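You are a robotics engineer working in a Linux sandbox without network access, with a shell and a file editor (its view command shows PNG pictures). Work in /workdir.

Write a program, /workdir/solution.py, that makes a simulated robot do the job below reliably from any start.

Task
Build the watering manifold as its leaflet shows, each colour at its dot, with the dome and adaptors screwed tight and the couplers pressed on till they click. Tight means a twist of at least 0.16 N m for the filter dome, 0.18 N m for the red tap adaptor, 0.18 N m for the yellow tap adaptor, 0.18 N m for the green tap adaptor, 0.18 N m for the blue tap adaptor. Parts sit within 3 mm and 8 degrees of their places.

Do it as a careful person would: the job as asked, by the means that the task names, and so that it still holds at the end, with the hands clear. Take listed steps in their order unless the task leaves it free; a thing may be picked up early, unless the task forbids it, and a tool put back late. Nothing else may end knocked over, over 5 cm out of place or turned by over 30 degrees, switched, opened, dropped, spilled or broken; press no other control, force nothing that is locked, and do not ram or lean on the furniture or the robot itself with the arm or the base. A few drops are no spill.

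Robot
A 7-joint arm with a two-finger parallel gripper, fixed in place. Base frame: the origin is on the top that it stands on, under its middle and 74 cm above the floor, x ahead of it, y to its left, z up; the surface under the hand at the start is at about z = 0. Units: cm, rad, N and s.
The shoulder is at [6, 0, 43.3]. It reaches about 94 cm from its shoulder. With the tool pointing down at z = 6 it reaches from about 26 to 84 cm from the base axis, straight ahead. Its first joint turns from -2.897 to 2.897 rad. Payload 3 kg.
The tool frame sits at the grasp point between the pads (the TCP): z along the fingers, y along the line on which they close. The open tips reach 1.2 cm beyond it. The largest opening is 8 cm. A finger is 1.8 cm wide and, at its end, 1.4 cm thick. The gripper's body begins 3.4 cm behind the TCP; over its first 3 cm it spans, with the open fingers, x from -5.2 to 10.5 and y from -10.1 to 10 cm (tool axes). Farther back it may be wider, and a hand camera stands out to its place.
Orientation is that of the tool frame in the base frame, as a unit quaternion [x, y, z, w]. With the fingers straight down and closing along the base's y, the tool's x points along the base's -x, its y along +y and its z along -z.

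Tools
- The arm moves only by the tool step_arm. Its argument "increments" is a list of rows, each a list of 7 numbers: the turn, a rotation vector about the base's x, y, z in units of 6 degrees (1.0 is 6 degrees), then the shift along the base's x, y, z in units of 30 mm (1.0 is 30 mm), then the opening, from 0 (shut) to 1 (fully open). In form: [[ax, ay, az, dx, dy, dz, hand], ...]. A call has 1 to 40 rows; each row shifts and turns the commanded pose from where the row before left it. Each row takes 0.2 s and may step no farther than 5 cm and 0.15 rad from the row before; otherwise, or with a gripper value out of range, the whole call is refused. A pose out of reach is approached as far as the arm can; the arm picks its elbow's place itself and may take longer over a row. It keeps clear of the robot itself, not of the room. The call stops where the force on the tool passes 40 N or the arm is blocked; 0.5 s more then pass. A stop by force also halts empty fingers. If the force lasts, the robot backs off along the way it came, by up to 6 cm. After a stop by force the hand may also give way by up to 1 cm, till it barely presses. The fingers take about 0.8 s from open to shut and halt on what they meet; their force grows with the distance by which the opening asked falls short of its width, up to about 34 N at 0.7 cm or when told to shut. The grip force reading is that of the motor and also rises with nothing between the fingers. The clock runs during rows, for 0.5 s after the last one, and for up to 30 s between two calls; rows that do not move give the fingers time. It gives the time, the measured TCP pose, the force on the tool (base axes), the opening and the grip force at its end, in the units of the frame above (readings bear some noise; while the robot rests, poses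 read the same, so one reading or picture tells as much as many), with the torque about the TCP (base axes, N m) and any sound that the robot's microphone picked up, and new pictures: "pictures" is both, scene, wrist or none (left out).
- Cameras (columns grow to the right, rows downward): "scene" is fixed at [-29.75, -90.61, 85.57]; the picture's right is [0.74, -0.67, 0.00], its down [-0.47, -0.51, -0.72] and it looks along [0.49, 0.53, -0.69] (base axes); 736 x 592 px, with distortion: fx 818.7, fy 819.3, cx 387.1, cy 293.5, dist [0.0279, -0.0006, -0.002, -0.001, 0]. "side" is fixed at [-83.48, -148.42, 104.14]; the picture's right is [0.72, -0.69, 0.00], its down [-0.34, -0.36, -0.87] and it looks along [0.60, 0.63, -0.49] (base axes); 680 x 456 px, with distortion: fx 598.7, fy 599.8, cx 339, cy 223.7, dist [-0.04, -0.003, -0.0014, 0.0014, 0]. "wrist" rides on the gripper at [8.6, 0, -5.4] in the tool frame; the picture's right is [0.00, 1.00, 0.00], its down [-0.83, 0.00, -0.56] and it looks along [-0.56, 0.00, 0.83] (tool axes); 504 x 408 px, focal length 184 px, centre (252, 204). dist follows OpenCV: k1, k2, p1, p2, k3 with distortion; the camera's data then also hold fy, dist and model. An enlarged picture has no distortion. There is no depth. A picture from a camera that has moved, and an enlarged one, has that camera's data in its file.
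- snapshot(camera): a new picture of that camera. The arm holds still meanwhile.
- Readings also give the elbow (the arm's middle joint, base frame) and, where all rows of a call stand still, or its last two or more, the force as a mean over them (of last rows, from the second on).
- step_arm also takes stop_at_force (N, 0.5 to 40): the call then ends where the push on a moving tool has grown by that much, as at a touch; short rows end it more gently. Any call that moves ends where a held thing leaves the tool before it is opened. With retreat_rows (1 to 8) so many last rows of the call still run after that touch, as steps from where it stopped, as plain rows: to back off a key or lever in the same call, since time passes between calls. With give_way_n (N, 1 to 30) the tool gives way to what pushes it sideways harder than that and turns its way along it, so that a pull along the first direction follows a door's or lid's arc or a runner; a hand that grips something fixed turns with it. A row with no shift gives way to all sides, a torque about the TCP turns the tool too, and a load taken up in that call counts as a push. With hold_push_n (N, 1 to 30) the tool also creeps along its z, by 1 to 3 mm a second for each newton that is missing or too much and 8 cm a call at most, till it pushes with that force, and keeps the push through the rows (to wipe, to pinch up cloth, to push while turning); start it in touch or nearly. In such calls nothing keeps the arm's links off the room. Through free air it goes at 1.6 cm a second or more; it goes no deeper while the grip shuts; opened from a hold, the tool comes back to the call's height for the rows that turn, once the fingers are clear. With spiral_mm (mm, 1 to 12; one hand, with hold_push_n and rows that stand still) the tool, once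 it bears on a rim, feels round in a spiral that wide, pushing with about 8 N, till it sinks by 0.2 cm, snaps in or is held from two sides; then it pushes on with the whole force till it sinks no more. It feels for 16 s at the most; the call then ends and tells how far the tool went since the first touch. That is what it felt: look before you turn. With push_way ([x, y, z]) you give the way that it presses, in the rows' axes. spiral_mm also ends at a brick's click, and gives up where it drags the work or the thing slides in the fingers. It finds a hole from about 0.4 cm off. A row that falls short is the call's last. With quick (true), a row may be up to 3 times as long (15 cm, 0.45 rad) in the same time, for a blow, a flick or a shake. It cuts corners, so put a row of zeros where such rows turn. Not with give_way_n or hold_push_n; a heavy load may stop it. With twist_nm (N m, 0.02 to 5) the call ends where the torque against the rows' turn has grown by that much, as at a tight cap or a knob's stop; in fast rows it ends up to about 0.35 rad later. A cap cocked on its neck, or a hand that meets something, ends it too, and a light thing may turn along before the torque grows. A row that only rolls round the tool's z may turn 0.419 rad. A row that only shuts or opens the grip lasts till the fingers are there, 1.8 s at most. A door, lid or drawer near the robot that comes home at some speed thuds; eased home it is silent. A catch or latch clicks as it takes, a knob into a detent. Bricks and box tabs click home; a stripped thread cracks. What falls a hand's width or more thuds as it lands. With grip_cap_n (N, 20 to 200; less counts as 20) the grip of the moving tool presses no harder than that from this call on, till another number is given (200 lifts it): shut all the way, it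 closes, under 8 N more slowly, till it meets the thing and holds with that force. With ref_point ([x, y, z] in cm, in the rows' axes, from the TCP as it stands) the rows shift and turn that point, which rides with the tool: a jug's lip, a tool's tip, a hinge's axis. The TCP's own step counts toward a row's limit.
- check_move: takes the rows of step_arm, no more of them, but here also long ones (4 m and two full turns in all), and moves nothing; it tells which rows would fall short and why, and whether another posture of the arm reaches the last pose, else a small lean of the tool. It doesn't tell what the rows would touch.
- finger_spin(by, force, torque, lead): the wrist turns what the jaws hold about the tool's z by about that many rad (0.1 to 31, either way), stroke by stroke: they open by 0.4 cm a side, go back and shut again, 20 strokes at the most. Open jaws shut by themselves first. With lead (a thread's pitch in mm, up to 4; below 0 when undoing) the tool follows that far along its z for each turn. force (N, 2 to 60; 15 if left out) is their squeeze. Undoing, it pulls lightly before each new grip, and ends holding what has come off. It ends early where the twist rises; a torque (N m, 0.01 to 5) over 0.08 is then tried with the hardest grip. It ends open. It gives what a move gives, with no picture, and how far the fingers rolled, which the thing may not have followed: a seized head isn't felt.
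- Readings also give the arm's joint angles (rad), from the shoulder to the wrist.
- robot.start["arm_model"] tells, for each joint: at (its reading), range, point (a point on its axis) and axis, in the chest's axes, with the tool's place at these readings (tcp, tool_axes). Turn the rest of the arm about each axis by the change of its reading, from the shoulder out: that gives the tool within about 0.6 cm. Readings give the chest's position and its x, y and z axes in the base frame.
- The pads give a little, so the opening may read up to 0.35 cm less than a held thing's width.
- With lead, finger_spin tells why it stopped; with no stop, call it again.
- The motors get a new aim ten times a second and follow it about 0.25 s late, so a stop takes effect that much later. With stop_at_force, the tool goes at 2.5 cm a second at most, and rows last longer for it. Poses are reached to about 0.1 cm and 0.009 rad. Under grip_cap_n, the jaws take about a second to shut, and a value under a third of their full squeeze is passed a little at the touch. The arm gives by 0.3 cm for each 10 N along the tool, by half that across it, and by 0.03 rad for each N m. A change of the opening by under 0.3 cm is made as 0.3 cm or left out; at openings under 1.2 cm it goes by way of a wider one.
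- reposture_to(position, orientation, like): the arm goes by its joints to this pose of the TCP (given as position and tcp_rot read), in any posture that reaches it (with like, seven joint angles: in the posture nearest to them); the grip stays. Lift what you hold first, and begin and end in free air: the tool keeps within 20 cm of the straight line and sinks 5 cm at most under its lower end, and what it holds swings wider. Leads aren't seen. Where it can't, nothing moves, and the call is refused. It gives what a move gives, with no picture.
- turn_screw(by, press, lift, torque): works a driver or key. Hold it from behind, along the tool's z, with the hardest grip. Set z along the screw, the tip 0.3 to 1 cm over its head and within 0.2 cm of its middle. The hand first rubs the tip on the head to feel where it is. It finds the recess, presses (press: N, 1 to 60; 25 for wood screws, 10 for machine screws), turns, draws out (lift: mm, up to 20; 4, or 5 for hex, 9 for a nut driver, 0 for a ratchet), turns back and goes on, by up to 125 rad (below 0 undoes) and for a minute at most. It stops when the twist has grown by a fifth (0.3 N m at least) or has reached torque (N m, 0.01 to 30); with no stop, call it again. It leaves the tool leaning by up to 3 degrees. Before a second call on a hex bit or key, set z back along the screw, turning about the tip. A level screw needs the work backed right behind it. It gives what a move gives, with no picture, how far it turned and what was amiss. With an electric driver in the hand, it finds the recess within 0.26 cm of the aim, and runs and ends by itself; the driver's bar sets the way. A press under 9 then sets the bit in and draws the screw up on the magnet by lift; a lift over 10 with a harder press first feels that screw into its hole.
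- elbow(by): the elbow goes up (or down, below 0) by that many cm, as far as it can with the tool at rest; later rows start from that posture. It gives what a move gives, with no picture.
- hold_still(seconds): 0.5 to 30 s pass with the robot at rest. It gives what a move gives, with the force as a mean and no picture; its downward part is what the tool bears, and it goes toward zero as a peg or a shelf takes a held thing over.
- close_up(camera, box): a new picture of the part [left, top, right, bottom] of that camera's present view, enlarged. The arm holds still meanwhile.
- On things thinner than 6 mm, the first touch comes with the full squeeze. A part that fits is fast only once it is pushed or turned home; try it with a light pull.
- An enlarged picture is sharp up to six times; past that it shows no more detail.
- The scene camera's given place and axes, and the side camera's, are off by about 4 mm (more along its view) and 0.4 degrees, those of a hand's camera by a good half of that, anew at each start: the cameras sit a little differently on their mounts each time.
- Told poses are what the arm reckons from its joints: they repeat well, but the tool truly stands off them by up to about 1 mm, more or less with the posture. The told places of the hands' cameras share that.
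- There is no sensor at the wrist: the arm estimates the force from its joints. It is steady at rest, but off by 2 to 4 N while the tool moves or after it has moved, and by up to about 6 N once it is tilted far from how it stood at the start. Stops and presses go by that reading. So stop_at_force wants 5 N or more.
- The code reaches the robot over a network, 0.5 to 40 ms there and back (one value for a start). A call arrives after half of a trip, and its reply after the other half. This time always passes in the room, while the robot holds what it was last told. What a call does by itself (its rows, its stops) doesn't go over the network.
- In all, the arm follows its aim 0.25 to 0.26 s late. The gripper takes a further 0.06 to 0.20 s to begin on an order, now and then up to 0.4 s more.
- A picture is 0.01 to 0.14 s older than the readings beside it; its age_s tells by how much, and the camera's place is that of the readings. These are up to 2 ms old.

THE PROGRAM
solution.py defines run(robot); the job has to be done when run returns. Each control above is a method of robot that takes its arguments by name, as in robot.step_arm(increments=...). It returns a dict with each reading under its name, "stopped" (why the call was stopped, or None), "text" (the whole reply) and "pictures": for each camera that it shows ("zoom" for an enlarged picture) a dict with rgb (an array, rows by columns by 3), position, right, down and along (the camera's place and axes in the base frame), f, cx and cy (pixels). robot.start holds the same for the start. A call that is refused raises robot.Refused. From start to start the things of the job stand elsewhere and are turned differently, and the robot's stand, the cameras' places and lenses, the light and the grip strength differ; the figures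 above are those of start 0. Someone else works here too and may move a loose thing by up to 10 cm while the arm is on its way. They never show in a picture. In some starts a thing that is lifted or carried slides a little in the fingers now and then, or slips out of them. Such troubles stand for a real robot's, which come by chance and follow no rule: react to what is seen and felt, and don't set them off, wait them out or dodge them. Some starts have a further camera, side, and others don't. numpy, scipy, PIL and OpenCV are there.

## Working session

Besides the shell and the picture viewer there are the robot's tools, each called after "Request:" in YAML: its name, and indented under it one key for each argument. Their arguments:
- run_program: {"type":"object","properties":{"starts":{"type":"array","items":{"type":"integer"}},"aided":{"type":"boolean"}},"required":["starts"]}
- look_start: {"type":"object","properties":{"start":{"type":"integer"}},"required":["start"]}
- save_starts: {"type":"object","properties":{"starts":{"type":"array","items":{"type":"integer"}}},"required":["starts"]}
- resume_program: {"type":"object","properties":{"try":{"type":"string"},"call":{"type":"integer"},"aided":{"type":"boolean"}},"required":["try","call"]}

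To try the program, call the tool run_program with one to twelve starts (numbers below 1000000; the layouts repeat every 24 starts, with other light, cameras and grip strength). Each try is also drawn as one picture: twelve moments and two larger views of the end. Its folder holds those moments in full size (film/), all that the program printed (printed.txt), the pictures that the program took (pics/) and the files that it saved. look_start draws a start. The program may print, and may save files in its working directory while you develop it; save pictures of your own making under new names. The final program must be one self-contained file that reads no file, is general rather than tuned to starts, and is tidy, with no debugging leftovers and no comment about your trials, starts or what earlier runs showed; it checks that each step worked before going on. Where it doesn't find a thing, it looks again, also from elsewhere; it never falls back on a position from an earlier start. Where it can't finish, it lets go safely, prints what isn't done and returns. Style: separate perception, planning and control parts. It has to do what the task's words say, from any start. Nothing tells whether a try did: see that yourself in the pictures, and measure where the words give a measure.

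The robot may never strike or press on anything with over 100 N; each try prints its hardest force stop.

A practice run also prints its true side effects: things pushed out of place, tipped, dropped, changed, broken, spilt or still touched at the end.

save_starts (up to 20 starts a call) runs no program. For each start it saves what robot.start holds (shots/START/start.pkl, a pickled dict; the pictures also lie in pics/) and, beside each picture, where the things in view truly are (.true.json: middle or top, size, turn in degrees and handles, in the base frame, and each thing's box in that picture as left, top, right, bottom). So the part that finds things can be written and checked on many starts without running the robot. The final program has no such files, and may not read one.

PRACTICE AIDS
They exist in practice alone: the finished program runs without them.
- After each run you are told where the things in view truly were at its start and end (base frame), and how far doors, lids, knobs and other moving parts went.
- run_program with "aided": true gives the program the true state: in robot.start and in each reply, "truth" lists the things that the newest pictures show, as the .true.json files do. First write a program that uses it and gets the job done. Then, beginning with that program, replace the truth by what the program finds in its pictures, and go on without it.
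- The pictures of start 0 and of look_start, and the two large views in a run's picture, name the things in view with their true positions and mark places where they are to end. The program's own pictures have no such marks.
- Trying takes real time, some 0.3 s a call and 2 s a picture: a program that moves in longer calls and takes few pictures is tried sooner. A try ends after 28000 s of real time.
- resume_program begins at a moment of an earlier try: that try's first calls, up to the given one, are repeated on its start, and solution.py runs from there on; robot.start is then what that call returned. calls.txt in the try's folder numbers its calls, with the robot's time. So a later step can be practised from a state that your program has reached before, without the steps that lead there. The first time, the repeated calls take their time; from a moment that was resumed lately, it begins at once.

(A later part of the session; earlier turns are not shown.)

```bash
cd /workdir/dev; cat src/00_head.py src/10_kit.py
```

```text
"""Build the watering manifold: screen, dome, inserts, adaptors and couplers, in the leaflet's order.

Lengths are in cm, angles in rad unless named degrees; poses are 4 x 4 matrices in the base frame.
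The file runs from geometry and the kit's shapes through perception, planning and control to the job.
"""
from dataclasses import dataclass, field, replace
from functools import cache, cached_property
from itertools import chain, groupby, product

import cv2
import numpy as np
from scipy.optimize import least_squares
from scipy.spatial.transform import Rotation


class Trouble(Exception):
    """A step did not work out."""


# ======================================================================================
# Geometry
# ======================================================================================

X, Y, Z = np.eye(3)


def unit(v):
    v = np.asarray(v, float)
    return v / np.maximum(np.linalg.norm(v, axis=-1, keepdims=True), 1e-12)


def spin(axis, angle):
    """Rotation matrices about a unit axis, for one angle or an array of them."""
    angle = np.asarray(angle, float)[..., None, None]
    cross = np.cross(np.eye(3), axis)
    return np.eye(3) + np.sin(angle) * cross + (1 - np.cos(angle)) * (cross @ cross)


def pose(rotation=np.eye(3), position=(0, 0, 0)):
    rotation, position = np.asarray(rotation, float), np.asarray(position, float)
    result = np.zeros(np.broadcast_shapes(rotation.shape[:-2], position.shape[:-1]) + (4, 4))
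    result[..., :3, :3], result[..., :3, 3], result[..., 3, 3] = rotation, position, 1
    return result


def flat_pose(x, y, yaw):
    return pose(spin(Z, yaw), (x, y, 0))


def axis_pose(position, axis):
    """A pose whose z is the given axis."""
    z = unit(axis)
    y = unit(np.cross(Z, z)) if abs(z[2]) < 0.9 else unit(np.cross(z, X))
    return pose(np.column_stack([np.cross(y, z), y, z]), position)


def inverse(frame):
    back = np.swapaxes(frame[..., :3, :3], -1, -2)
    return pose(back, -(back @ frame[..., :3, 3:])[..., 0])


def carry(frame, points):
    """Points given in a frame (or in each of a stack of frames), in the frame's parent."""
    points = np.asarray(points, float)
    if frame.ndim == 2:
        return points @ frame[:3, :3].T + frame[:3, 3]
    return points @ np.swapaxes(frame[..., :3, :3], -1, -2) + frame[..., None, :3, 3]


def shifted(frame, offset):
    return pose(frame[..., :3, :3], frame[..., :3, 3] + offset)


def yaw_of(frame):
    return np.arctan2(frame[1, 0], frame[0, 0])


def angle_between(a, b):
    return np.arccos(np.clip(np.sum(unit(a) * unit(b), axis=-1), -1, 1))


def turn_between(a, b):
    """The rotation vector that takes the orientation of pose a to that of pose b."""
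    return Rotation.from_matrix(b[:3, :3] @ a[:3, :3].T).as_rotvec()


def wrapped(angle):
    return (angle + np.pi) % (2 * np.pi) - np.pi


@dataclass
class Solid:
    """A box (three half sizes) or a cylinder along z (radius and half length) about its pose."""
    pose: np.ndarray
    half: tuple
    margin: float = 0.0

    def distance(self, points):
        local = np.abs((points - self.pose[:3, 3]) @ self.pose[:3, :3])
        if len(self.half) == 2:
            local = np.stack([np.hypot(local[..., 0], local[..., 1]), local[..., 2]], axis=-1)
        beyond = local - self.half
        outside = np.sqrt(np.square(np.maximum(beyond, 0)).sum(axis=-1))
        return outside + np.minimum(beyond.max(axis=-1), 0) - self.margin

    def cuts(self, start, end):
        """Whether the straight lines from start to end pass through the solid."""
        start, end = ((points - self.pose[:3, 3]) @ self.pose[:3, :3] for points in (start, end))
        run, half = end - start + 1e-9, np.array(self.half) + self.margin
        sides = slice(0, 3) if len(half) == 3 else slice(2, 3)
        shares = np.stack([(sign * half[-(sides.stop - sides.start):] - start[..., sides]) / run[..., sides]
                           for sign in (-1, 1)])
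        enter, leave = shares.min(axis=0).max(axis=-1), shares.max(axis=0).min(axis=-1)
        if len(half) == 2:
            square = np.sum(run[..., :2] ** 2, axis=-1)
            nearest = -np.sum(start[..., :2] * run[..., :2], axis=-1) / square
            room = half[0] ** 2 - np.sum((start[..., :2] + nearest[..., None] * run[..., :2]) ** 2, axis=-1)
            chord = np.sign(room) * np.sqrt(np.abs(room) / square)
            enter, leave = np.maximum(enter, nearest - chord), np.minimum(leave, nearest + chord)
        return np.maximum(enter, 0) < np.minimum(leave, 1)


def ring(radius, z, count):
    angles = np.linspace(0, 2 * np.pi, count, endpoint=False)
    return np.column_stack([radius * np.cos(angles), radius * np.sin(angles), np.full(count, z)])


def box(frame, low, high, margin=0.0):
    low, high = np.array(low, float), np.array(high, float)
    return Solid(frame @ pose(position=(low + high) / 2), tuple((high - low) / 2), margin)


def post(frame, radius, bottom, top, x=0.0, y=0.0, margin=0.0):
    return Solid(frame @ pose(position=(x, y, (bottom + top) / 2)), (radius, (top - bottom) / 2), margin)


# ======================================================================================
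# The kit and the bench
# ======================================================================================

COLOURS = ('red', 'yellow', 'green', 'blue')


@dataclass(eq=False)
class Shape:
    """A turned part. Its outline runs from the middle of its bottom round to that of its top,
    as (radius, height, paint of the face that starts there); 'own' is the part's own colour."""
    name: str
    outline: tuple
    rests: tuple        # tilts of the axis, in degrees, at which it stays put on the bench
    stack: tuple        # cylinders that enclose it, each as radius, bottom and top
    barrel: tuple       # bottom and top of the stretch that is gripped from the side
    hold: float         # height of the TCP over the part's bottom when it is held from above
    squeeze: float = 200.0  # cap on the grip, in N

    @cached_property
    def profile(self):
        return np.array([corner[:2] for corner in self.outline], float)

    @cached_property
    def length(self):
        return self.profile[:, 1].max()

    @cached_property
    def radius(self):
        return self.profile[:, 0].max()

    @cached_property
    def middle(self):
        return np.array([0, 0, self.length / 2])

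    @cached_property
    def hull(self):
        return np.vstack([ring(radius, z, 12) for radius, z in self.profile if radius > 0])

    def resting(self, place, tilt, heading, level=0.0):
        """The pose with its middle over a place, its axis tilted towards a heading, on a level surface."""
        axis = spin(Z, heading) @ (np.sin(tilt), 0, np.cos(tilt))
        lowest = np.min((self.profile[:, 1] - self.length / 2) * np.cos(tilt) - self.profile[:, 0] * np.sin(tilt))
        return axis_pose(np.array([*place[:2], level - lowest]) - self.length / 2 * axis, axis)


SCREEN = Shape('filter screen', (
    (0, 0, 'light'), (1.12, 0, 'light'), (1.25, 0.15, 'orange'), (1.25, 0.6, 'grey'), (1.25, 2.8, 'orange'),
    (1.25, 3.2, 'grey'), (1.25, 5.4, 'orange'), (1.25, 5.85, 'light'), (1.12, 6.0, 'light'), (0, 6.0, None)),
    rests=(0, 90), stack=((1.25, 0, 6.0),), barrel=(0.2, 5.8), hold=5.2, squeeze=20.0)
DOME = Shape('filter dome', (
    (0, 1.5, 'dim'), (2.05, 1.5, 'black'), (2.05, 0, 'black'), (2.4, 0, 'black'), (2.4, 1.6, 'black'),
    (2.3, 1.7, 'pale'), (2.3, 6.1, 'pale'), (2.0, 6.4, 'pale'), (0, 6.4, None)),
    rests=(0, 90, 180), stack=((2.4, 0, 6.4),), barrel=(1.7, 6.1), hold=5.0)
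INSERT = Shape('flow insert', (
    (0, 0, 'white'), (0.62, 0, 'white'), (0.72, 0.1, 'white'), (0.72, 1.15, 'white'), (1.1, 1.15, 'white'),
    (1.1, 1.45, 'white'), (0.65, 1.45, 'white'), (0.65, 2.4, 'white'), (0.57, 2.5, 'white'), (0, 2.5, None)),
    rests=(0, 71, 116, 180), stack=((0.72, 0, 1.15), (1.1, 1.15, 1.45), (0.65, 1.45, 2.5)), barrel=(1.15, 1.45),
    hold=2.95)
ADAPTOR = Shape('tap adaptor', (
    (0, 2.0, 'own'), (1.3, 2.0, 'own'), (1.3, 0, 'own'), (1.6, 0, 'own'), (1.6, 2.5, 'own'), (1.48, 2.7, 'own'),
    (0.78, 2.7, 'own'), (0.78, 4.25, 'black'), (0.78, 4.5, 'own'), (0.78, 4.7, 'own'), (0.55, 5.0, 'own'),
    (0, 5.0, None)),
    rests=(0, 90), stack=((1.6, 0, 2.7), (0.78, 2.7, 5.0)), barrel=(0.0, 2.5), hold=2.3)
COUPLER = Shape('hose coupler', (
    (0, 2.3, 'dim'), (0.9, 2.3, 'own'), (0.9, 0, 'own'), (1.5, 0, 'own'), (1.5, 2.4, 'own'), (1.36, 2.4, 'grey'),
    (1.36, 3.7, 'grey'), (0.8, 4.35, 'grey'), (0.36, 4.35, 'grey'), (0.42, 5.45, 'grey'), (0.3, 6.0, 'grey'),
    (0, 6.0, None)),
    rests=(0, 90), stack=((1.5, 0, 4.0), (0.55, 4.0, 6.0)), barrel=(0.0, 2.4), hold=3.75)


@dataclass(eq=False)
class Part:
    shape: Shape
    colour: str
    pose: np.ndarray
    match: float = 1.0      # how well it agreed with the picture

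    @property
    def axis(self):
        return self.pose[:3, 2]

    @property
    def middle(self):
        return carry(self.pose, self.shape.middle)

    @property
    def tilt(self):
        return angle_between(self.axis, Z)

    def solids(self, margin=0.0):
        return [post(self.pose, *cylinder, margin=margin) for cylinder in self.shape.stack]


# The manifold's frame lies under its middle, x running from the filter to the last outlet.
PLATE_TOP = 1.5
RIM_HEIGHT = 7.5
HOUSING_X = -13.5
OUTLET_X = np.array([-6.0, 0.5, 7.0, 13.5])
DOTS = np.array([(x, -4.0, PLATE_TOP) for x in OUTLET_X])
DOT_RADIUS = 1.1

# The bench's frame lies at the middle of the leaflet's foot, y pointing behind the leaflet.
LEAFLET_WIDTH, LEAFLET_HEIGHT, LEAFLET_LEAN = 42.0, 29.7, 0.47
BENCH_HALF_WIDTH, BENCH_FRONT, BENCH_BACK = 55.0, -58.0, 19.0
BLOCK_HEIGHT = 1.8
BENCH_TOP = box(pose(), (-300, -300, -50), (300, 300, 0))


def leaflet_face(bench):
    """A frame in the leaflet's face: x along its foot, y up its slope, z towards the reader."""
    return bench @ pose(spin(X, np.pi / 2 - LEAFLET_LEAN))


@dataclass(eq=False)
class Seat:
    """A place on the manifold. The heights are those of the part's bottom."""
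    shape: Shape
    colour: str
    x: float
    home: float         # when it is home
    entered: float      # it has found its bore or thread if it gets this far down
    mouth: float        # where it first meets anything
    fastening: str      # 'drop', 'press', 'screw' or 'click'
    twist: float = 0.0  # N m that count as tight
    filled: bool = False

    def __str__(self):
        owner = self.colour or ('' if self.x == HOUSING_X else f'outlet {list(OUTLET_X).index(self.x) + 1}')
        return f'{owner} {self.shape.name}'.strip()


def seats_in_order(dot_colours):
    outlets = list(zip(OUTLET_X, dot_colours))
    return ([Seat(SCREEN, None, HOUSING_X, 6.0, 6.3, RIM_HEIGHT, 'drop'),
             Seat(DOME, None, HOUSING_X, 6.3, 7.15, 12.0, 'screw', 0.16)]
            + [Seat(INSERT, None, x, 6.35, 7.1, RIM_HEIGHT, 'press') for x, _ in outlets]
            + [Seat(ADAPTOR, colour, x, 6.4, 7.15, 8.9, 'screw', 0.18) for x, colour in outlets]
            + [Seat(COUPLER, colour, x, 9.1, 9.8, 11.4, 'click') for x, colour in outlets])


@dataclass
class World:
    """What is known of the bench and of the things on it."""
    manifold: np.ndarray
    bench: np.ndarray
    block: Solid = None
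    loose: list = field(default_factory=list)
    seats: list = field(default_factory=list)

    def on_seat(self, seat, bottom=None):
        frame = self.manifold @ pose(position=(seat.x, 0, seat.home if bottom is None else bottom))
        return Part(seat.shape, seat.colour, frame)

    def leaflet(self):
        half = LEAFLET_WIDTH / 2
        return box(leaflet_face(self.bench), (-half, 0, -9), (half, LEAFLET_HEIGHT, 0), margin=0.5)

    def walls(self):
        return [box(self.bench, (-300, BENCH_BACK, 0), (300, 300, 300)),
                box(self.bench, (-300, -300, 0), (-BENCH_HALF_WIDTH, 300, 300)),
                box(self.bench, (BENCH_HALF_WIDTH, -300, 0), (300, 300, 60))]

    def plate(self):
        return box(self.manifold, (-18, -5.5, 0), (18, 5.5, PLATE_TOP))

    def pipework(self, without=None):
        """The manifold above its plate, with the parts that are on it."""
        frame = self.manifold
        return ([box(frame, (-18, -1.9, PLATE_TOP), (16.8, 1.9, 5.5)),
                 post(frame, 2.3, PLATE_TOP, 5.9, x=HOUSING_X), post(frame, 1.95, 5.9, RIM_HEIGHT, x=HOUSING_X)]
                + [post(frame, 1.3, 5.5, RIM_HEIGHT, x=x) for x in OUTLET_X]
                + [solid for seat in self.seats if seat.filled and seat is not without
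                   for solid in self.on_seat(seat).solids()])

    def solids(self, without=None):
        """Everything that stands on the bench or round it, but for one loose part or that of one seat."""
        return (self.walls() + [self.leaflet(), self.plate()] + self.pipework(without) + [self.block] * bool(self.block)
                + [solid for part in self.loose if part is not without for solid in part.solids()])

    def tallest(self):
        return max([RIM_HEIGHT] + [seat.home + seat.shape.length for seat in self.seats if seat.filled])

    def level_at(self, place):
        """The height of the surface under a place: the manifold's plate, the block or the bench."""
        for solid, height in ((self.plate(), PLATE_TOP), (self.block, BLOCK_HEIGHT)):
            if solid and solid.distance(np.array([*place[:2], 1.0])) < 0:
                return height
        return 0.0

    def parts_for(self, seat):
        return [part for part in self.loose if part.shape is seat.shape and part.colour == seat.colour]
```

```bash
cd /workdir/dev; cat src/50_driver.py src/51_hand.py
```

```text
# ======================================================================================
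# Control
# ======================================================================================

ROW_TIME = 0.2
ROW_SHIFT = 3.0
ROW_TURN = np.radians(6)


class Driver:
    """Moves the arm and the fingers, and keeps the newest readings."""

    def __init__(self, robot):
        self.robot = robot
        self.sounds = ''
        self.note(robot.start)
        self.opening = self.width

    def note(self, reply, aim=None):
        """Take in a reply; `aim` is the commanded pose, from which the next rows count."""
        self.reply = reply
        self.sounds += str(reply.get('heard') or '')
        self.tool = pose(Rotation.from_quat(reply['tcp_rot']).as_matrix(), reply['position'])
        self.joints = np.array(reply['joint angles'], float)
        self.force = np.array(reply.get('mean force', reply['force']), float)
        self.width = float(reply['width'])
        self.aim = aim if aim is not None and not reply['stopped'] else self.tool
        return reply

    def is_at(self, goal, tolerance):
        return (np.linalg.norm(goal[:3, 3] - self.tool[:3, 3]) < tolerance
                and np.linalg.norm(turn_between(self.tool, goal)) < tolerance / 12)

    def step(self, rows, aim=None, **options):
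        hand = float(np.clip(self.opening / FULL_OPENING, 0, 1))
        increments = [[*map(float, row), hand] for row in rows]
        return self.note(self.robot.step_arm(increments=increments, **options), aim)

    def rest(self, rows=1, **options):
        return self.step([np.zeros(6)] * rows, self.aim, **options)

    def move(self, goal, speed=10.0, **options):
        """Move the tool straight to a pose; returns why the move was stopped, or None."""
        shift, turn = goal[:3, 3] - self.aim[:3, 3], turn_between(self.aim, goal)
        count = int(np.ceil(max(np.linalg.norm(shift) / (speed * ROW_TIME), np.linalg.norm(turn) / 0.1, 1)))
        count = min(count, 40)
        reply = self.step([np.r_[turn / ROW_TURN, shift / ROW_SHIFT] / count] * count, goal, **options)
        if reply['stopped'] and "on the row's line" in reply['text']:
            self.aim = shifted(goal, unit(shift) * ((self.tool[:3, 3] - goal[:3, 3]) @ unit(shift)))
        return reply['stopped']

    def set_opening(self, opening, **options):
        self.opening = opening
        self.rest(**options)

    def follow(self, way, longest_leg=1.6):
        """Go through postures, in legs short enough to stay close to the checked way."""
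        for goal in way:
            legs = int(np.abs(goal - self.joints).max() / longest_leg) + 1
            for joints in np.linspace(self.joints, goal, legs + 1)[1:]:
                self.go_by_joints(joints)

    def go_by_joints(self, joints):
        tool = tool_pose(joints)
        try:
            self.note(self.robot.reposture_to(
                position=tool[:3, 3].tolist(), like=joints.tolist(),
                orientation=Rotation.from_matrix(tool[:3, :3]).as_quat().tolist()), tool)
        except self.robot.Refused:
            leg = np.abs(joints - self.joints).max()
            if leg > 0.2:
                return self.follow([joints], 0.6 * leg)
            self.move(tool)
        if self.reply['stopped']:
            raise Trouble(f"the arm was stopped on its way: {self.reply['stopped']}")


class Hand(Driver):
    """What the robot does by feel."""

    TOUCH = 6.0         # N
    GIVE = 0.03         # cm a newton along the tool; half of that across it
    PITCH = 0.2         # of the threads
    STROKES_HOME = 12

    def __init__(self, robot):
        super().__init__(robot)
        self.held = None    # the part in the fingers, in the tool's frame

    def travel(self, planner, joints):
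        load = self.held and carry(self.held.pose, self.held.shape.hull)
        self.follow(planner.way(self.joints, joints, round(self.width, 1), load), 0.5 if self.held else 1.6)
        self.rest()
        self.check_hold()

    def go(self, goal, speed=10.0):
        """A straight move on which nothing should be met."""
        stopped = self.move(goal, speed)
        self.check_hold()
        if stopped:
            raise Trouble(f'the hand was stopped: {stopped}')

    def rise(self, height):
        self.go(shifted(self.aim, max(height - self.aim[2, 3], 0) * Z))

    def check_hold(self):
        if self.held and self.width < 0.4:
            self.held = None
            raise Trouble('the part slipped out of the fingers')

    def touch(self, goal, expected=0.0):
        """Move gently till something is met, within `expected` of the goal if all is well. Returns the way left."""
        left = np.inf
        while self.move(goal, 2.5, stop_at_force=self.TOUCH):
            self.check_hold()
            before, left = left, np.linalg.norm(goal[:3, 3] - self.tool[:3, 3])
            if left < expected or before - left < 0.25:
                return left
        return 0.0

    def shut_on(self, shape):
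        self.set_opening(0.0, grip_cap_n=shape.squeeze)

    def let_go(self, opening):
        self.held = None
        self.set_opening(opening)

    def feel_for_bore(self):
        self.step([np.zeros(6)] * 3, hold_push_n=8.0, spiral_mm=4.0)
        self.check_hold()

    def press(self, until):
        """Push down in steps, yielding sideways, till `until` holds or the push is as hard as the arm allows."""
        self.rest(2)
        idle, push, start = self.force, 0.0, self.aim
        while not until(push) and push < 33 and start[2, 3] - self.aim[2, 3] < 3:
            sideways = (self.force - idle) * (1, 1, 0) * self.GIVE / 3
            if self.move(shifted(self.aim, sideways - min(0.2, (36 - push) * self.GIVE) * Z)):
                break
            push = self.force[2] - idle[2]
        self.move(self.tool)

    def shove(self):
        """A push that ends at the arm's own force limit."""
        self.move(shifted(self.aim, -2.5 * Z), 2.0)
        self.move(self.tool)

    def twist(self, readings):
        """The torque against the turn of a screw, as a mean of several readings."""
        return np.mean([self.reply['wrist_torque'][2]] + [self.rest()['wrist_torque'][2] for _ in range(readings - 1)])

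    def regrip(self, tool, shape):
        self.set_opening(release_for(shape))
        self.go(tool)
        self.shut_on(shape)
        if abs(self.width - 2 * shape.radius) > 0.5:
            raise Trouble('the part is not on its thread')

    def screw(self, start, seat, strokes=0):
        """Turn the part in the fingers down its thread and tighten it; each stroke begins at the yaw of `start`."""
        self.held = None
        lowest = start[2, 3]

        def stroke_from(height, angle):
            return pose(start[:3, :3], (*start[:2, 3], height)) @ pose(spin(Z, angle), self.PITCH * angle / (2 * np.pi) * Z)

        height, idle = self.aim[2, 3], []
        for count in range(strokes, 2 * self.STROKES_HOME):
            stopped = self.move(stroke_from(height, STROKE), twist_nm=0.2)
            idle.append(self.reply['wrist_torque'][2])
            height = max(height - self.PITCH * STROKE / (2 * np.pi), lowest)
            self.regrip(stroke_from(height, 0), seat.shape)
            if stopped or count >= self.STROKES_HOME:
                if self.tighten(lambda angle: stroke_from(height, angle), seat.twist, np.median(idle[:-1] or [0.05])):
                    return count + 1
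                self.regrip(stroke_from(height, 0), seat.shape)
        raise Trouble('the thread does not draw tight')

    def tighten(self, turned, needed, idle):
        """Turn on in small steps, measuring the twist; whether it got well past what is needed."""
        twists = []
        for angle in np.arange(1, 21) * 0.07:
            self.move(turned(angle))
            twists.append(self.twist(3) - idle)
            if min(twists[-2:]) > 1.55 * needed and len(twists) > 1:
                return True
            if len(twists) >= 5 and np.mean(twists[-4:]) < 0.3 * needed:
                return False
        return np.mean(twists[-8:]) > 1.15 * needed
```

```bash
cd /workdir/dev; cat src/58_job.py src/55_scout.py
```

```text
class Builder:
    """Fills the seats step by step, and starts a part afresh whenever something goes wrong."""

    TROUBLES = 8        # that a seat may give before it is given up
    MOVES = 6           # of a part before it is on its seat

    def __init__(self, hand, planner, scout):
        self.hand, self.planner, self.scout, self.world = hand, planner, scout, planner.world
        self.last_seen = self.world.manifold[:3, 3]

    def build(self):
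        for _, step in groupby(self.world.seats, key=lambda seat: seat.shape):
            waiting = [(seat, 0) for seat in step]
            while waiting:
                seat, troubles = waiting.pop(0)
                self.planner.whim = 0.7 * troubles
                try:
                    self.fill(seat)
                except Trouble as trouble:
                    if troubles == self.TROUBLES:
                        raise Trouble(f'{seat}: {trouble}')
                    self.recover()
                    waiting.insert(0 if troubles % 3 < 2 else len(waiting), (seat, troubles + 1))

    def fill(self, seat):
        for _ in range(self.MOVES):
            move = self.next_move(seat)
            if not self.pick(move):
                continue
            if not move.place:
                return self.install(seat)
            self.set_down(move.place, move.opening)
        raise Trouble('the part cannot be stood up')

    def next_move(self, seat):
        """The next move of a part for this seat, or else of a neighbour that is in its way."""
        parts = self.scout.find(seat, self.last_seen)
        if not parts:
            raise Trouble('the part is nowhere to be seen')
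        parts.sort(key=lambda part: np.linalg.norm(part.middle - self.world.on_seat(seat).middle))
        moves = (self.planner.move_for(part, self.hand.joints) for part in parts)
        place = parts[0].middle
        neighbours = sorted(self.world.loose, key=lambda part: np.linalg.norm(part.middle - place))[1:4]
        clearing = (self.planner.move_aside(part, self.hand.joints, away_from=place) for part in neighbours
                    if np.linalg.norm(part.middle - place) < 16)
        move = next(filter(None, chain(moves, clearing)), None)
        self.last_seen = move.part.middle if move else place
        if move is None:
            raise Trouble('the part cannot be grasped')
        return move

    def pick(self, move):
        """Take up a part; False if it turns out not to lie as planned."""
        hand, planned = self.hand, move.part
        hand.let_go(move.opening)
        hand.travel(self.planner, move.pick.joints)
        part = self.scout.recheck(planned)
        if not part or np.linalg.norm(part.middle - planned.middle) > 0.6 or angle_between(part.axis, planned.axis) > 0.2:
            return False
        turn = np.arcsin(np.cross(planned.axis, part.axis)[2] / max(np.sin(part.tilt) ** 2, 0.5))
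        tool = pose(spin(Z, turn), part.middle) @ shifted(move.pick.tool, -planned.middle)
        lift = move.pick.hover[:3, 3] - move.pick.tool[:3, 3]
        hand.go(shifted(tool, 0.85 * lift))
        if hand.touch(tool, expected=0.3) > 0.3:
            hand.go(shifted(tool, lift))
            raise Trouble('the hand met something on its way down')
        hand.shut_on(part.shape)
        if hand.width < 0.4 or not move.place and not min(part.shape.stack)[0] - 0.3 < hand.width / 2 < part.shape.radius + 0.1:
            hand.let_go(move.opening)
            hand.go(shifted(tool, lift))
            raise Trouble('the fingers did not get hold of the part')
        self.world.loose.remove(part)
        held = inverse(hand.tool) @ part.pose
        hand.held = replace(part, pose=shifted(held, -carry(held, part.shape.middle)[1] * Y))
        hand.go(shifted(tool, lift), speed=6.0)
        return True

    def set_down(self, visit, opening):
        hand = self.hand
        hand.travel(self.planner, visit.joints)
        lift = visit.hover[:3, 3] - visit.tool[:3, 3]
        hand.go(shifted(visit.tool, 0.6 * lift))
        if hand.touch(shifted(visit.tool, -0.8 * Z), expected=1.3) > 2.3:
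            hand.go(visit.hover)
            raise Trouble('the part met something on its way down')
        hand.check_hold()
        part = replace(hand.held, pose=hand.tool @ hand.held.pose)
        tilt = min(np.radians(part.shape.rests), key=lambda rest: abs(rest - part.tilt))
        self.world.loose.append(replace(part, pose=part.shape.resting(part.middle, tilt, np.arctan2(*part.axis[1::-1]))))
        hand.let_go(opening)
        hand.go(shifted(hand.aim, lift))

    def install(self, seat):
        hand = self.hand
        for _ in range(4):
            visit = self.planner.seat_visit(seat, hand.joints)
            hand.travel(self.planner, visit.joints)
            if self.scout.check_manifold(seat.shape) < 1.0:
                break
        else:
            raise Trouble('the dots cannot be made out')
        seen = self.scout.in_hand()
        home = pose(visit.tool[:3, :3] @ DOWN, self.world.on_seat(seat).pose[:3, 3])
        self.lower(seat, home @ inverse(hand.held.pose), visit.hover[2, 3])
        self.fasten(seat, home @ pose(DOWN, seat.shape.hold * Z))
        hand.let_go(release_for(seat.shape))
        hand.rise(visit.hover[2, 3] + 1)
        seen = self.scout.on_seat(seat)
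        seat.filled = True

    def lower(self, seat, tool, hover):
        """Bring the held part into its bore or onto its thread; `tool` is the pose in which it would be home."""
        hand = self.hand

        def height():
            return seat.home + hand.tool[2, 3] - tool[2, 3]

        hand.go(shifted(tool, (hover - tool[2, 3]) * Z))
        hand.go(shifted(tool, (seat.mouth + 1.0 - seat.home) * Z))
        hand.touch(shifted(tool, -0.5 * Z), expected=seat.entered - seat.home + 0.5)
        if seat.entered < height() < seat.mouth + 0.5:
            hand.feel_for_bore()
        if height() > seat.entered:
            hand.rise(hover)
            raise Trouble('the part does not go in')

    def fasten(self, seat, tool):
        hand = self.hand
        if seat.fastening == 'screw':
            hand.screw(tool, seat)
        elif seat.fastening == 'press':
            hand.press(until=lambda push: push > 30)
        elif seat.fastening == 'click':
            hand.sounds = ''
            hand.press(until=lambda push: 'snap' in hand.sounds)
            if 'snap' not in hand.sounds:
                hand.shove()
            if 'snap' not in hand.sounds:
                raise Trouble('the coupler does not click')

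    def put_away(self):
        """Set down whatever the hand holds, at a free place."""
        hand = self.hand
        if hand.held:
            part = replace(hand.held, pose=hand.tool @ hand.held.pose)
            tilt = min(np.radians(part.shape.rests), key=lambda rest: abs(rest - part.tilt))
            grasps = Grasps(hand.tool[None], np.zeros(1), open_for(part.shape), tilt)
            place = self.planner.place_for(part, grasps, Visit(hand.tool, hand.tool, hand.joints, 0.0))
            if place:
                self.set_down(place, grasps.opening)

    def recover(self):
        """Get the hand free and clear, and see how things lie where it was."""
        hand = self.hand
        if hand.held is None and hand.opening == 0:
            self.last_seen = hand.tool[:3, 3]
        try:
            self.put_away()
        except Trouble:
            self.last_seen = hand.tool[:3, 3]
        if hand.held is None:
            hand.let_go(max(hand.opening, min(hand.width + 1.0, FULL_OPENING)))
            hand.move(shifted(hand.tool, 4 * Z), stop_at_force=10.0)
            self.scout.look_round(self.last_seen)


def run(robot):
    hand, world = Hand(robot), None
    eyes, kinematics = Eyes(robot, hand.tool), Kinematics(robot.start['arm_model'])
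    try:
        hand.rise(36)
        world = first_sight(robot, eyes, hand, kinematics)
        planner = Planner(kinematics, eyes, world)
        scout = Scout(eyes, hand, planner)
        scout.learn_manifold()
        scout.survey()
        Builder(hand, planner, scout).build()
        print('The manifold is built.')
    except Trouble as trouble:
        left = ', '.join(str(seat) for seat in world.seats if not seat.filled) if world and world.seats else 'everything'
        print(f'Stopped, because {trouble}. Not done: {left}.')
    hand.move(shifted(hand.aim, max(26 - hand.aim[2, 3], 0) * Z))
# ======================================================================================
# The job
# ======================================================================================

SURE = 0.42         # the least match at which a fit is believed
SURVEY = ((-28, -8), (-28, -30), (0, -30), (28, -30), (28, -8))


def first_sight(robot, eyes, hand, kinematics):
    """A rough world, from the start's pictures or else from a look all round."""
    views = [View.of(picture) for picture in robot.start['pictures'].values()]
    for roll in (None, *np.linspace(kinematics.low[6] + 0.3, kinematics.high[6] - 0.3, 5)):
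        if roll is not None:
            hand.follow([np.r_[hand.joints[:6], roll]])
            hand.rest()
            views = eyes.fixed() + [eyes.wide()]
        manifold = find_manifold(views)
        if manifold is not None:
            return World(manifold, find_bench(views, manifold))
    raise Trouble('the manifold is nowhere to be seen')


class Scout:
    """Takes the camera round and keeps the world up to date."""

    def __init__(self, eyes, hand, planner):
        self.eyes, self.hand, self.planner, self.world = eyes, hand, planner, planner.world
        self.grey = None

    def go_look(self, target, distance, **options):
        """Bring the camera over a place; whether that could be done."""
        joints = self.planner.look(target, distance, self.hand.joints, **options)
        if joints is not None:
            self.hand.travel(self.planner, joints)
        return joints is not None

    def learn_manifold(self):
        """Read the dots from several sides: that gives the seats and the error in the camera's told pose."""
        world = self.world
        for distance in (24, 28, 32):
            views, sightings, colours = [], [], np.zeros((len(DOTS), len(COLOURS)))
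            for side in (-2.9, -1.57, -0.25, 1.57):
                middle = carry(world.manifold, DOTS.mean(axis=0))
                if not self.go_look(middle, distance, side=yaw_of(world.manifold) + side, outline=0.3 * Z + ring(1, 0, 4)):
                    continue
                views.append(self.eyes.wide())
                seen = find_manifold(views[-1:])
                world.manifold = world.manifold if seen is None else seen
                close = self.eyes.close(self.hand.tool, carry(world.manifold, DOTS.mean(axis=0)), 12.5)
                for number, colour, pixel in find_dots(close, world.manifold, 0.8):
                    sightings.append((close, number, pixel))
                    colours[number, COLOURS.index(colour)] += 1
            if len(sightings) < 9 or len(set(colours.argmax(axis=1))) < len(DOTS) or not colours.any(axis=1).all():
                continue
            manifold, error, misfit = fit_manifold(world.manifold, sightings, with_mount=True)
            if misfit < 0.1:
                world.manifold, self.eyes.error = manifold, error
                views = [replace(view, camera=view.camera @ error) for view in views]
                world.bench = find_bench(views + self.eyes.fixed(), manifold)
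                world.seats = seats_in_order([COLOURS[best] for best in colours.argmax(axis=1)])
                beside = carry(manifold, [(x, y, 0) for x in range(-20, 21) for y in (-9, -7.5, 7.5, 9)])
                self.grey = usual_grey(np.array([view.colours(beside) for view in views]))
                return
        raise Trouble('the dots on the manifold cannot be read')

    def check_manifold(self, shape):
        """Fit the manifold to the dots under the hand; returns how far it has moved."""
        world, view = self.world, self.eyes.wide()
        before = world.manifold
        for attempt in range(2):
            numbers = self.planner.dots_in_view(self.hand.tool, shape)
            sightings = [(view, number, pixel) for number, colour, pixel in find_dots(view, world.manifold, 0.5)
                         if number in numbers and colour == world.seats[-len(DOTS):][number].colour]
            if len(sightings) >= 2:
                manifold, _, misfit = fit_manifold(world.manifold, sightings)
                if misfit < 0.1:
                    world.manifold = manifold
                    return np.linalg.norm(carry(manifold, DOTS) - carry(before, DOTS), axis=1).max()
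            seen = find_manifold([view] + (self.eyes.fixed() if attempt else []))
            world.manifold = before if seen is None else seen
        moved = np.linalg.norm(carry(world.manifold, DOTS) - carry(before, DOTS), axis=1).max()
        if moved < 1.5:
            world.manifold = before
        return np.inf

    def examine(self, place, shapes, colour):
        """Look closely at a place, and note the part that is there, if any."""
        world, hand = self.world, self.hand
        others = [part for part in world.loose if np.linalg.norm((part.middle - place)[:2]) > 2.2]
        solids = replace(world, loose=others).solids() + BODY + hand_solids(hand.tool, hand.width)
        part = identify(self.eyes.close(hand.tool, place, 6.0), place, shapes, colour, solids, world.level_at(place))
        if part.match < SURE:
            return None
        world.loose = [other for other in world.loose if np.linalg.norm(other.middle - part.middle) > 1.5 and (
            part.shape is INSERT or other.shape is not part.shape or other.colour != part.colour)] + [part]
        return part

    def recheck(self, part):
        """A known part as it is seen now; it is forgotten if it is gone."""
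        self.world.loose = [other for other in self.world.loose if other is not part]
        return self.examine(part.middle, (part.shape,), part.colour)

    def take_stock(self, near=None):
        """Note the parts in view that are not known yet, and look again at the known ones near a place."""
        world = self.world
        overview = Overview(self.eyes.wide(), world)
        block, whole = overview.block() or (None, False)
        if block and (whole or not world.block):
            world.block = block
        for part in list(world.loose) if near is not None else ():
            if np.linalg.norm((part.middle - near)[:2]) < 13 and overview.sees(carry(part.pose, part.shape.hull)).all():
                self.recheck(part)
        for spot in overview.spots():
            shapes = [shape for shape in spot.shapes if any(
                seat.shape is shape and seat.colour == spot.colour and not seat.filled for seat in world.seats)]
            if shapes and not any(overview.explains(part, spot) for part in world.loose):
                self.examine(spot.place, shapes, spot.colour)

    def survey(self):
        for x, y in SURVEY:
            if self.go_look(carry(self.world.bench, (x, y, 0)), 36):
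                self.take_stock()

    def look_round(self, place, side=None):
        if self.go_look(np.array([*place[:2], 1.5]), 30, side=side):
            self.take_stock(near=place)

    def find(self, seat, near):
        """The parts that fit a seat. If none is known, the bench is searched outwards from a place."""
        world = self.world
        places = level_grid(world.bench, (-42, -48), (43, 9), 14, 0.0).reshape(-1, 3)
        places = places[np.min([solid.distance(places + 8 * Z) for solid in STAND + [world.leaflet()]], axis=0) > 2]
        places = [near] * 3 + sorted(places, key=lambda place: np.linalg.norm(place - near))
        for count, place in enumerate(places):
            if world.parts_for(seat):
                break
            self.look_round(place, side=2.2 * count)
        return world.parts_for(seat)

    def in_hand(self):
        hand = self.hand
        middle = carry(hand.tool, hand.held.middle)
        view = self.eyes.close(hand.tool, middle, hand.held.shape.length / 2 + 1.8)
        return fit_in_hand(view, hand.tool, hand.held, hand.width, self.grey)

    def on_seat(self, seat):
        hand, part = self.hand, self.world.on_seat(seat)
        view = self.eyes.close(hand.tool, part.middle, part.shape.length / 2 + 2.5)
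        return fit_on_seat(view, part, self.world.solids(without=seat) + hand_solids(hand.tool, hand.width), self.grey)
```

```bash
cd /workdir/dev; cat src/20_view.py src/24_eyes.py
```

```text
# ======================================================================================
# Perception: pictures and paints
# ======================================================================================

HUES = {'red': 2, 'orange': 20, 'wood': 29, 'brass': 42, 'yellow': 47, 'green': 128, 'blue': -140}
OPPONENTS = np.array([[2 / 3, 0], [-1 / 3, 3 ** -0.5], [-1 / 3, -3 ** -0.5]], np.float32)


def ramp(value, start, end):
    return np.clip((value - start) / (end - start), 0, 1)


def lookup(image, pixels):
    """Bilinear samples of an image; nan outside it."""
    flat = np.nan_to_num(pixels.reshape(-1, 2) - 0.5, nan=-9).astype(np.float32)
    count, width = len(flat), 1024
    flat = np.vstack([flat, np.zeros((-count % width, 2), np.float32)]).reshape(-1, width, 2)
    values = cv2.remap(image, flat, None, cv2.INTER_LINEAR, borderMode=cv2.BORDER_CONSTANT, borderValue=(np.nan,) * 4)
    return values.reshape(-1, *image.shape[2:])[:count].reshape(pixels.shape[:-1] + image.shape[2:])


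@dataclass
class View:
    """A picture with its camera, whose pose has x to the right, y down and z along the view."""
    rgb: np.ndarray
    camera: np.ndarray
    focal: np.ndarray
    centre: np.ndarray
    distortion: tuple = (0,) * 5
    clear_rows: float = np.inf      # farther down the hand itself is in the picture

    @classmethod
    def of(cls, picture):
        axes = Rotation.from_matrix(np.column_stack([picture[key] for key in ('right', 'down', 'along')]))
        return cls(np.asarray(picture['rgb'], np.float32), pose(axes.as_matrix(), picture['position']),
                   np.array([picture['f'], picture.get('fy', picture['f'])], float),
                   np.array([picture['cx'], picture['cy']], float), tuple(picture.get('dist', (0,) * 5)))

    @property
    def eye(self):
        return self.camera[:3, 3]

    @property
    def size(self):
        return np.array(self.rgb.shape[1::-1])

    def project(self, points):
        local = (points - self.eye) @ self.camera[:3, :3]
        depth = np.where(local[..., 2] > 0.3 * np.linalg.norm(local, axis=-1), local[..., 2], np.nan)
        x, y = local[..., 0] / depth, local[..., 1] / depth
        if any(self.distortion):
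            k1, k2, p1, p2, k3 = self.distortion
            r2 = np.minimum(x * x + y * y, 3.0)
            gain = 1 + r2 * (k1 + r2 * (k2 + r2 * k3))
            x, y = (x * gain + 2 * p1 * x * y + p2 * (r2 + 2 * x * x),
                    y * gain + 2 * p2 * x * y + p1 * (r2 + 2 * y * y))
        return np.stack([x, y], axis=-1) * self.focal + self.centre

    def rays(self, pixels):
        """Directions through pixels of a view without distortion."""
        slopes = (pixels - self.centre) / self.focal
        return np.concatenate([slopes, np.ones_like(slopes[..., :1])], axis=-1) @ self.camera[:3, :3].T

    def on_level(self, pixels, level):
        rays = self.rays(pixels)
        return self.eye + rays * ((level - self.eye[2]) / np.minimum(rays[..., 2:], -1e-6))

    def shows(self, points, border=2):
        pixels = self.project(points)
        return ((pixels > border) & (pixels < np.minimum(self.size, (np.inf, self.clear_rows)) - border)).all(axis=-1)

    def colours(self, points):
        return np.where(self.shows(points, 1)[..., None], lookup(self.rgb, self.project(points)), np.nan)

    def patch(self, target, radius, scale):
        """The surroundings of a point, as a camera turned straight at it sees them at `scale` px a cm."""
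        size = 2 * int(radius * scale)
        distance = np.linalg.norm(target - self.eye)
        patch = View(None, axis_pose(self.eye, target - self.eye), np.full(2, scale * distance), np.full(2, size / 2))
        pixels = np.stack(np.meshgrid(*[np.arange(size) + 0.5] * 2), axis=-1)
        coarser = self.focal[0] / ((target - self.eye) @ self.camera[:3, 2]) / scale
        rgb = cv2.GaussianBlur(self.rgb, (0, 0), 0.5 * coarser) if coarser > 1 else self.rgb
        patch.rgb = lookup(rgb, self.project(self.eye + patch.rays(pixels)))
        return patch


class Tints:
    """Lightness, saturation and hue of colours, measured against the grey of the bench."""

    def __init__(self, rgb, grey):
        relative = np.nan_to_num(rgb / grey, nan=1.0)
        self.light = relative.mean(axis=-1)
        chroma = relative @ OPPONENTS / np.maximum(self.light, 0.2)[..., None]
        self.saturation = np.linalg.norm(chroma, axis=-1)
        self.hue = np.degrees(np.arctan2(chroma[..., 1], chroma[..., 0]))

    def near_hue(self, hue, tolerance):
        return ramp(np.abs((self.hue - hue + 180) % 360 - 180), 1.5 * tolerance, 0.75 * tolerance)

    def vivid(self, paint, tolerance=12):
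        return ramp(self.saturation, 0.16, 0.32) * self.near_hue(HUES[paint], tolerance)


def usual_grey(rgb):
    """The median of the dull colours among these."""
    rgb = rgb.reshape(-1, 3)
    rgb = rgb[np.isfinite(rgb[:, 0])]
    dull = np.ptp(rgb, axis=1) < 0.4 * rgb.max(axis=1)
    return np.median(rgb[dull], axis=0) + 1 if dull.sum() > 20 else np.full(3, 128.0)


def level_grid(frame, low, high, step, level):
    xs, ys = (np.arange(a, b, step) for a, b in zip(low, high))
    return carry(frame, np.stack([*np.meshgrid(xs, ys), np.full((len(ys), len(xs)), level)], axis=-1))


def blobs(mask, least):
    """The connected pieces of a mask that have at least so many pixels, as masks."""
    count, labels, stats, _ = cv2.connectedComponentsWithStats(mask.astype(np.uint8))
    return [labels == label for label in range(1, count) if stats[label, cv2.CC_STAT_AREA] >= least]


def hidden(eye, points, solids):
    """Which points lie behind or inside one of the solids, seen from the eye."""
    result = np.zeros(np.broadcast_shapes(np.shape(eye), points.shape)[:-1], bool)
    for solid in solids:
        result |= solid.cuts(eye, points)
    return result


# ======================================================================================
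# Perception: manifold, leaflet and block
# ======================================================================================

def manifold_match(view, grey, frames):
    """How much a view looks like the manifold at each of these frames, from 0 to 1."""
    def tints(points):
        return Tints(view.colours(carry(frames, points)), grey)

    dots = tints(DOTS)
    spots = np.max([dots.vivid(colour, 18) for colour in COLOURS], axis=0).mean(axis=-1)
    pipe = tints([(x, 0, 4.5) for x in np.arange(-10.0, 16.0)]).vivid('brass', 16).mean(axis=-1)
    plate = tints([(x, y, PLATE_TOP) for x in np.linspace(-16.5, 16.5, 16) for y in (-4.2, 4.2)])
    around = tints([(x, y, 0) for x in np.linspace(-20, 20, 7) for y in (-8, 8)]).light
    dark = ramp(plate.light / np.median(around, axis=-1, keepdims=True), 0.85, 0.7) * (plate.saturation < 0.3)
    return spots ** 2 * pipe * dark.mean(axis=-1)


def find_manifold(views):
    """The manifold's rough frame, from a row of dots in any of the views, or None."""
    step, spacing = 0.25, OUTLET_X[1] - OUTLET_X[0]
    grid = level_grid(pose(), (-70, -95), (95, 95), step, PLATE_TOP)
    best, best_match = None, 0.12
    for view in views:
        rgb = view.colours(grid)
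        grey = usual_grey(rgb)
        tints = Tints(rgb, grey)
        spots = [grid[blob].mean(axis=0) for colour in COLOURS
                 for blob in blobs(tints.vivid(colour, 18) > 0.5, 1.0 / step ** 2) if blob.sum() < 9 / step ** 2]
        frames = []
        for a, b in product(spots, spots):
            gaps = np.linalg.norm(b - a) / spacing
            if 1 <= round(gaps) <= 3 and abs(gaps / round(gaps) - 1) < 0.1:
                row = flat_pose(*(a + b)[:2] / 2, np.arctan2(b[1] - a[1], b[0] - a[0]))
                frames += [row @ flat_pose(-x - round(gaps) * spacing / 2, -DOTS[0, 1], 0)
                           for x in OUTLET_X[:-round(gaps)]]
        if frames:
            matches = manifold_match(view, grey, np.array(frames))
            if matches.max() > best_match:
                best, best_match = frames[matches.argmax()], matches.max()
    return best


def find_dots(view, manifold, reach):
    """The dots that a view shows whole, each within reach of its place: (number, colour, pixel)."""
    step, found = 0.04, []
    for number, dot in enumerate(DOTS):
        span = DOT_RADIUS + reach + 0.3
        grid = level_grid(manifold, dot[:2] - span, dot[:2] + span, step, PLATE_TOP)
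        rgb = view.colours(grid)
        tints = Tints(rgb, usual_grey(rgb) * 2)
        for colour in COLOURS:
            for blob in blobs(tints.vivid(colour, 18) > 0.5, 2.5 / step ** 2):
                disc = dot_disc(np.nan_to_num(rgb), grid, grid[blob].mean(axis=0), step)
                if disc is not None and view.shows(disc + ring(DOT_RADIUS + 0.2, 0, 8)).all():
                    found.append((number, colour, view.project(disc)))
    return found


def dot_disc(rgb, grid, guess, step):
    """The middle of the disc about a guess, cut out halfway between its colour and the plate's."""
    distance = np.linalg.norm(grid - guess, axis=-1)
    inner = np.median(rgb[distance < 0.6 * DOT_RADIUS], axis=0)
    outer = np.median(rgb[np.abs(distance - DOT_RADIUS - 0.3) < 0.08], axis=0)
    share = (rgb - outer) @ (inner - outer) / max(np.sum((inner - outer) ** 2), 1.0)
    points = grid[(share > 0.5) & (distance < DOT_RADIUS + 0.3)]
    if abs(np.sqrt(len(points) / np.pi) * step - DOT_RADIUS) > 0.13:
        return None
    spread = np.sqrt(np.linalg.eigvalsh(np.cov(points[:, :2].T)))
    return points.mean(axis=0) if spread[1] < 1.1 * spread[0] and spread[1] < 0.58 * DOT_RADIUS else None


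def fit_manifold(manifold, sightings, with_mount=False):
    """The manifold's frame that explains sightings of dots, given as (view, dot's number, pixel).

    With `with_mount` the error in the hand camera's told pose is found too. Returns the frame, that
    error and the largest misfit in cm."""
    def unpack(x):
        mount = pose(Rotation.from_rotvec(x[7:]).as_matrix(), x[4:7]) if with_mount else pose()
        return manifold @ pose(spin(Z, x[3]), x[:3]), mount

    def misfits(x):
        frame, mount = unpack(x)
        return np.array([(replace(view, camera=view.camera @ mount).project(carry(frame, DOTS[number])) - pixel)
                         * np.linalg.norm(carry(frame, DOTS[number]) - view.eye) / view.focal
                         for view, number, pixel in sightings])

    leeway = np.array([5, 5, 0.002, 0.2] + [0.3] * 3 + [0.006] * 3) if with_mount else np.array([5, 5, 0.1, 0.1])
    x = least_squares(lambda x: np.r_[misfits(x).ravel() / 0.015, x / leeway], 0 * leeway, x_scale=leeway).x
    return *unpack(x), np.abs(misfits(x)).max()


def find_bench(views, manifold):
    """The bench's frame, from the leaflet's outline on the far side of the manifold."""
    if manifold[:3, 1] @ manifold[:3, 3] < 0:
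        manifold = manifold @ flat_pose(0, 0, np.pi)
    half, along = LEAFLET_WIDTH / 2, np.linspace(0.06, 0.94, 9)
    outline = np.array([((2 * t - 1) * half, y, 0) for y in (0, LEAFLET_HEIGHT) for t in along]
                       + [(x, t * LEAFLET_HEIGHT, 0) for x in (-half, half) for t in along])
    inward = np.repeat([Y, -Y, X, -X], len(along), axis=0)
    bench = manifold @ flat_pose(0, 9, 0)
    for spans, steps, gap in (((12, 6, 0.2), (1, 0.75, 0.025), 0.8), ((1.2, 1.2, 0.03), (0.3, 0.3, 0.01), 0.5)):
        frames = np.array([bench @ flat_pose(*offset)
                           for offset in product(*(np.arange(-s, s + 1e-6, d) for s, d in zip(spans, steps)))])
        total = np.zeros(len(frames))
        for view in views:
            inside, outside = (view.colours(carry(leaflet_face(frames), outline + side * gap * inward))[..., 1]
                               for side in (0.8, -1.2))
            total += np.nansum(np.clip((inside - outside) / (inside + outside + 1), -0.15, 0.15), axis=1)
        bench = frames[total.argmax()]
    return bench


class Eyes:
    """Takes the pictures, and makes up for the error in the hand camera's told pose."""

    FINGER_ROW = 0.61

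    def __init__(self, robot, tool):
        self.robot = robot
        self.lens = View.of(robot.start['pictures']['wrist'])
        self.lens.clear_rows = self.FINGER_ROW * self.lens.size[1]
        self.mount = inverse(tool) @ self.lens.camera
        self.error = pose()

    def expected(self, tool):
        """The hand camera's view from a pose of the tool, without a fresh picture."""
        return replace(self.lens, camera=tool @ self.mount @ self.error)

    def fixed(self):
        return [View.of(self.robot.snapshot(camera=name)['pictures'][name])
                for name in self.robot.start['pictures'] if name != 'wrist']

    def wide(self):
        view = View.of(self.robot.snapshot(camera='wrist')['pictures']['wrist'])
        return replace(view, camera=view.camera @ self.error, clear_rows=self.lens.clear_rows)

    def close(self, tool, target, radius):
        """An enlarged picture of what lies within a radius of the target."""
        lens = self.expected(tool)
        pixels = lens.project(carry(axis_pose(target, target - lens.eye), ring(radius, 0, 12)))
        low, high = np.nanmin(pixels, axis=0), np.nanmax(pixels, axis=0)
        half = np.clip(np.max((high - low) / lens.size), 1 / 6, 1) * lens.size / 2
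        middle = np.clip((low + high) / 2, half, lens.size - half)
        reply = self.robot.close_up(camera='wrist', box=np.r_[middle - half, middle + half].tolist())
        view = View.of(reply['pictures']['zoom'])
        return replace(view, camera=view.camera @ self.error)
```

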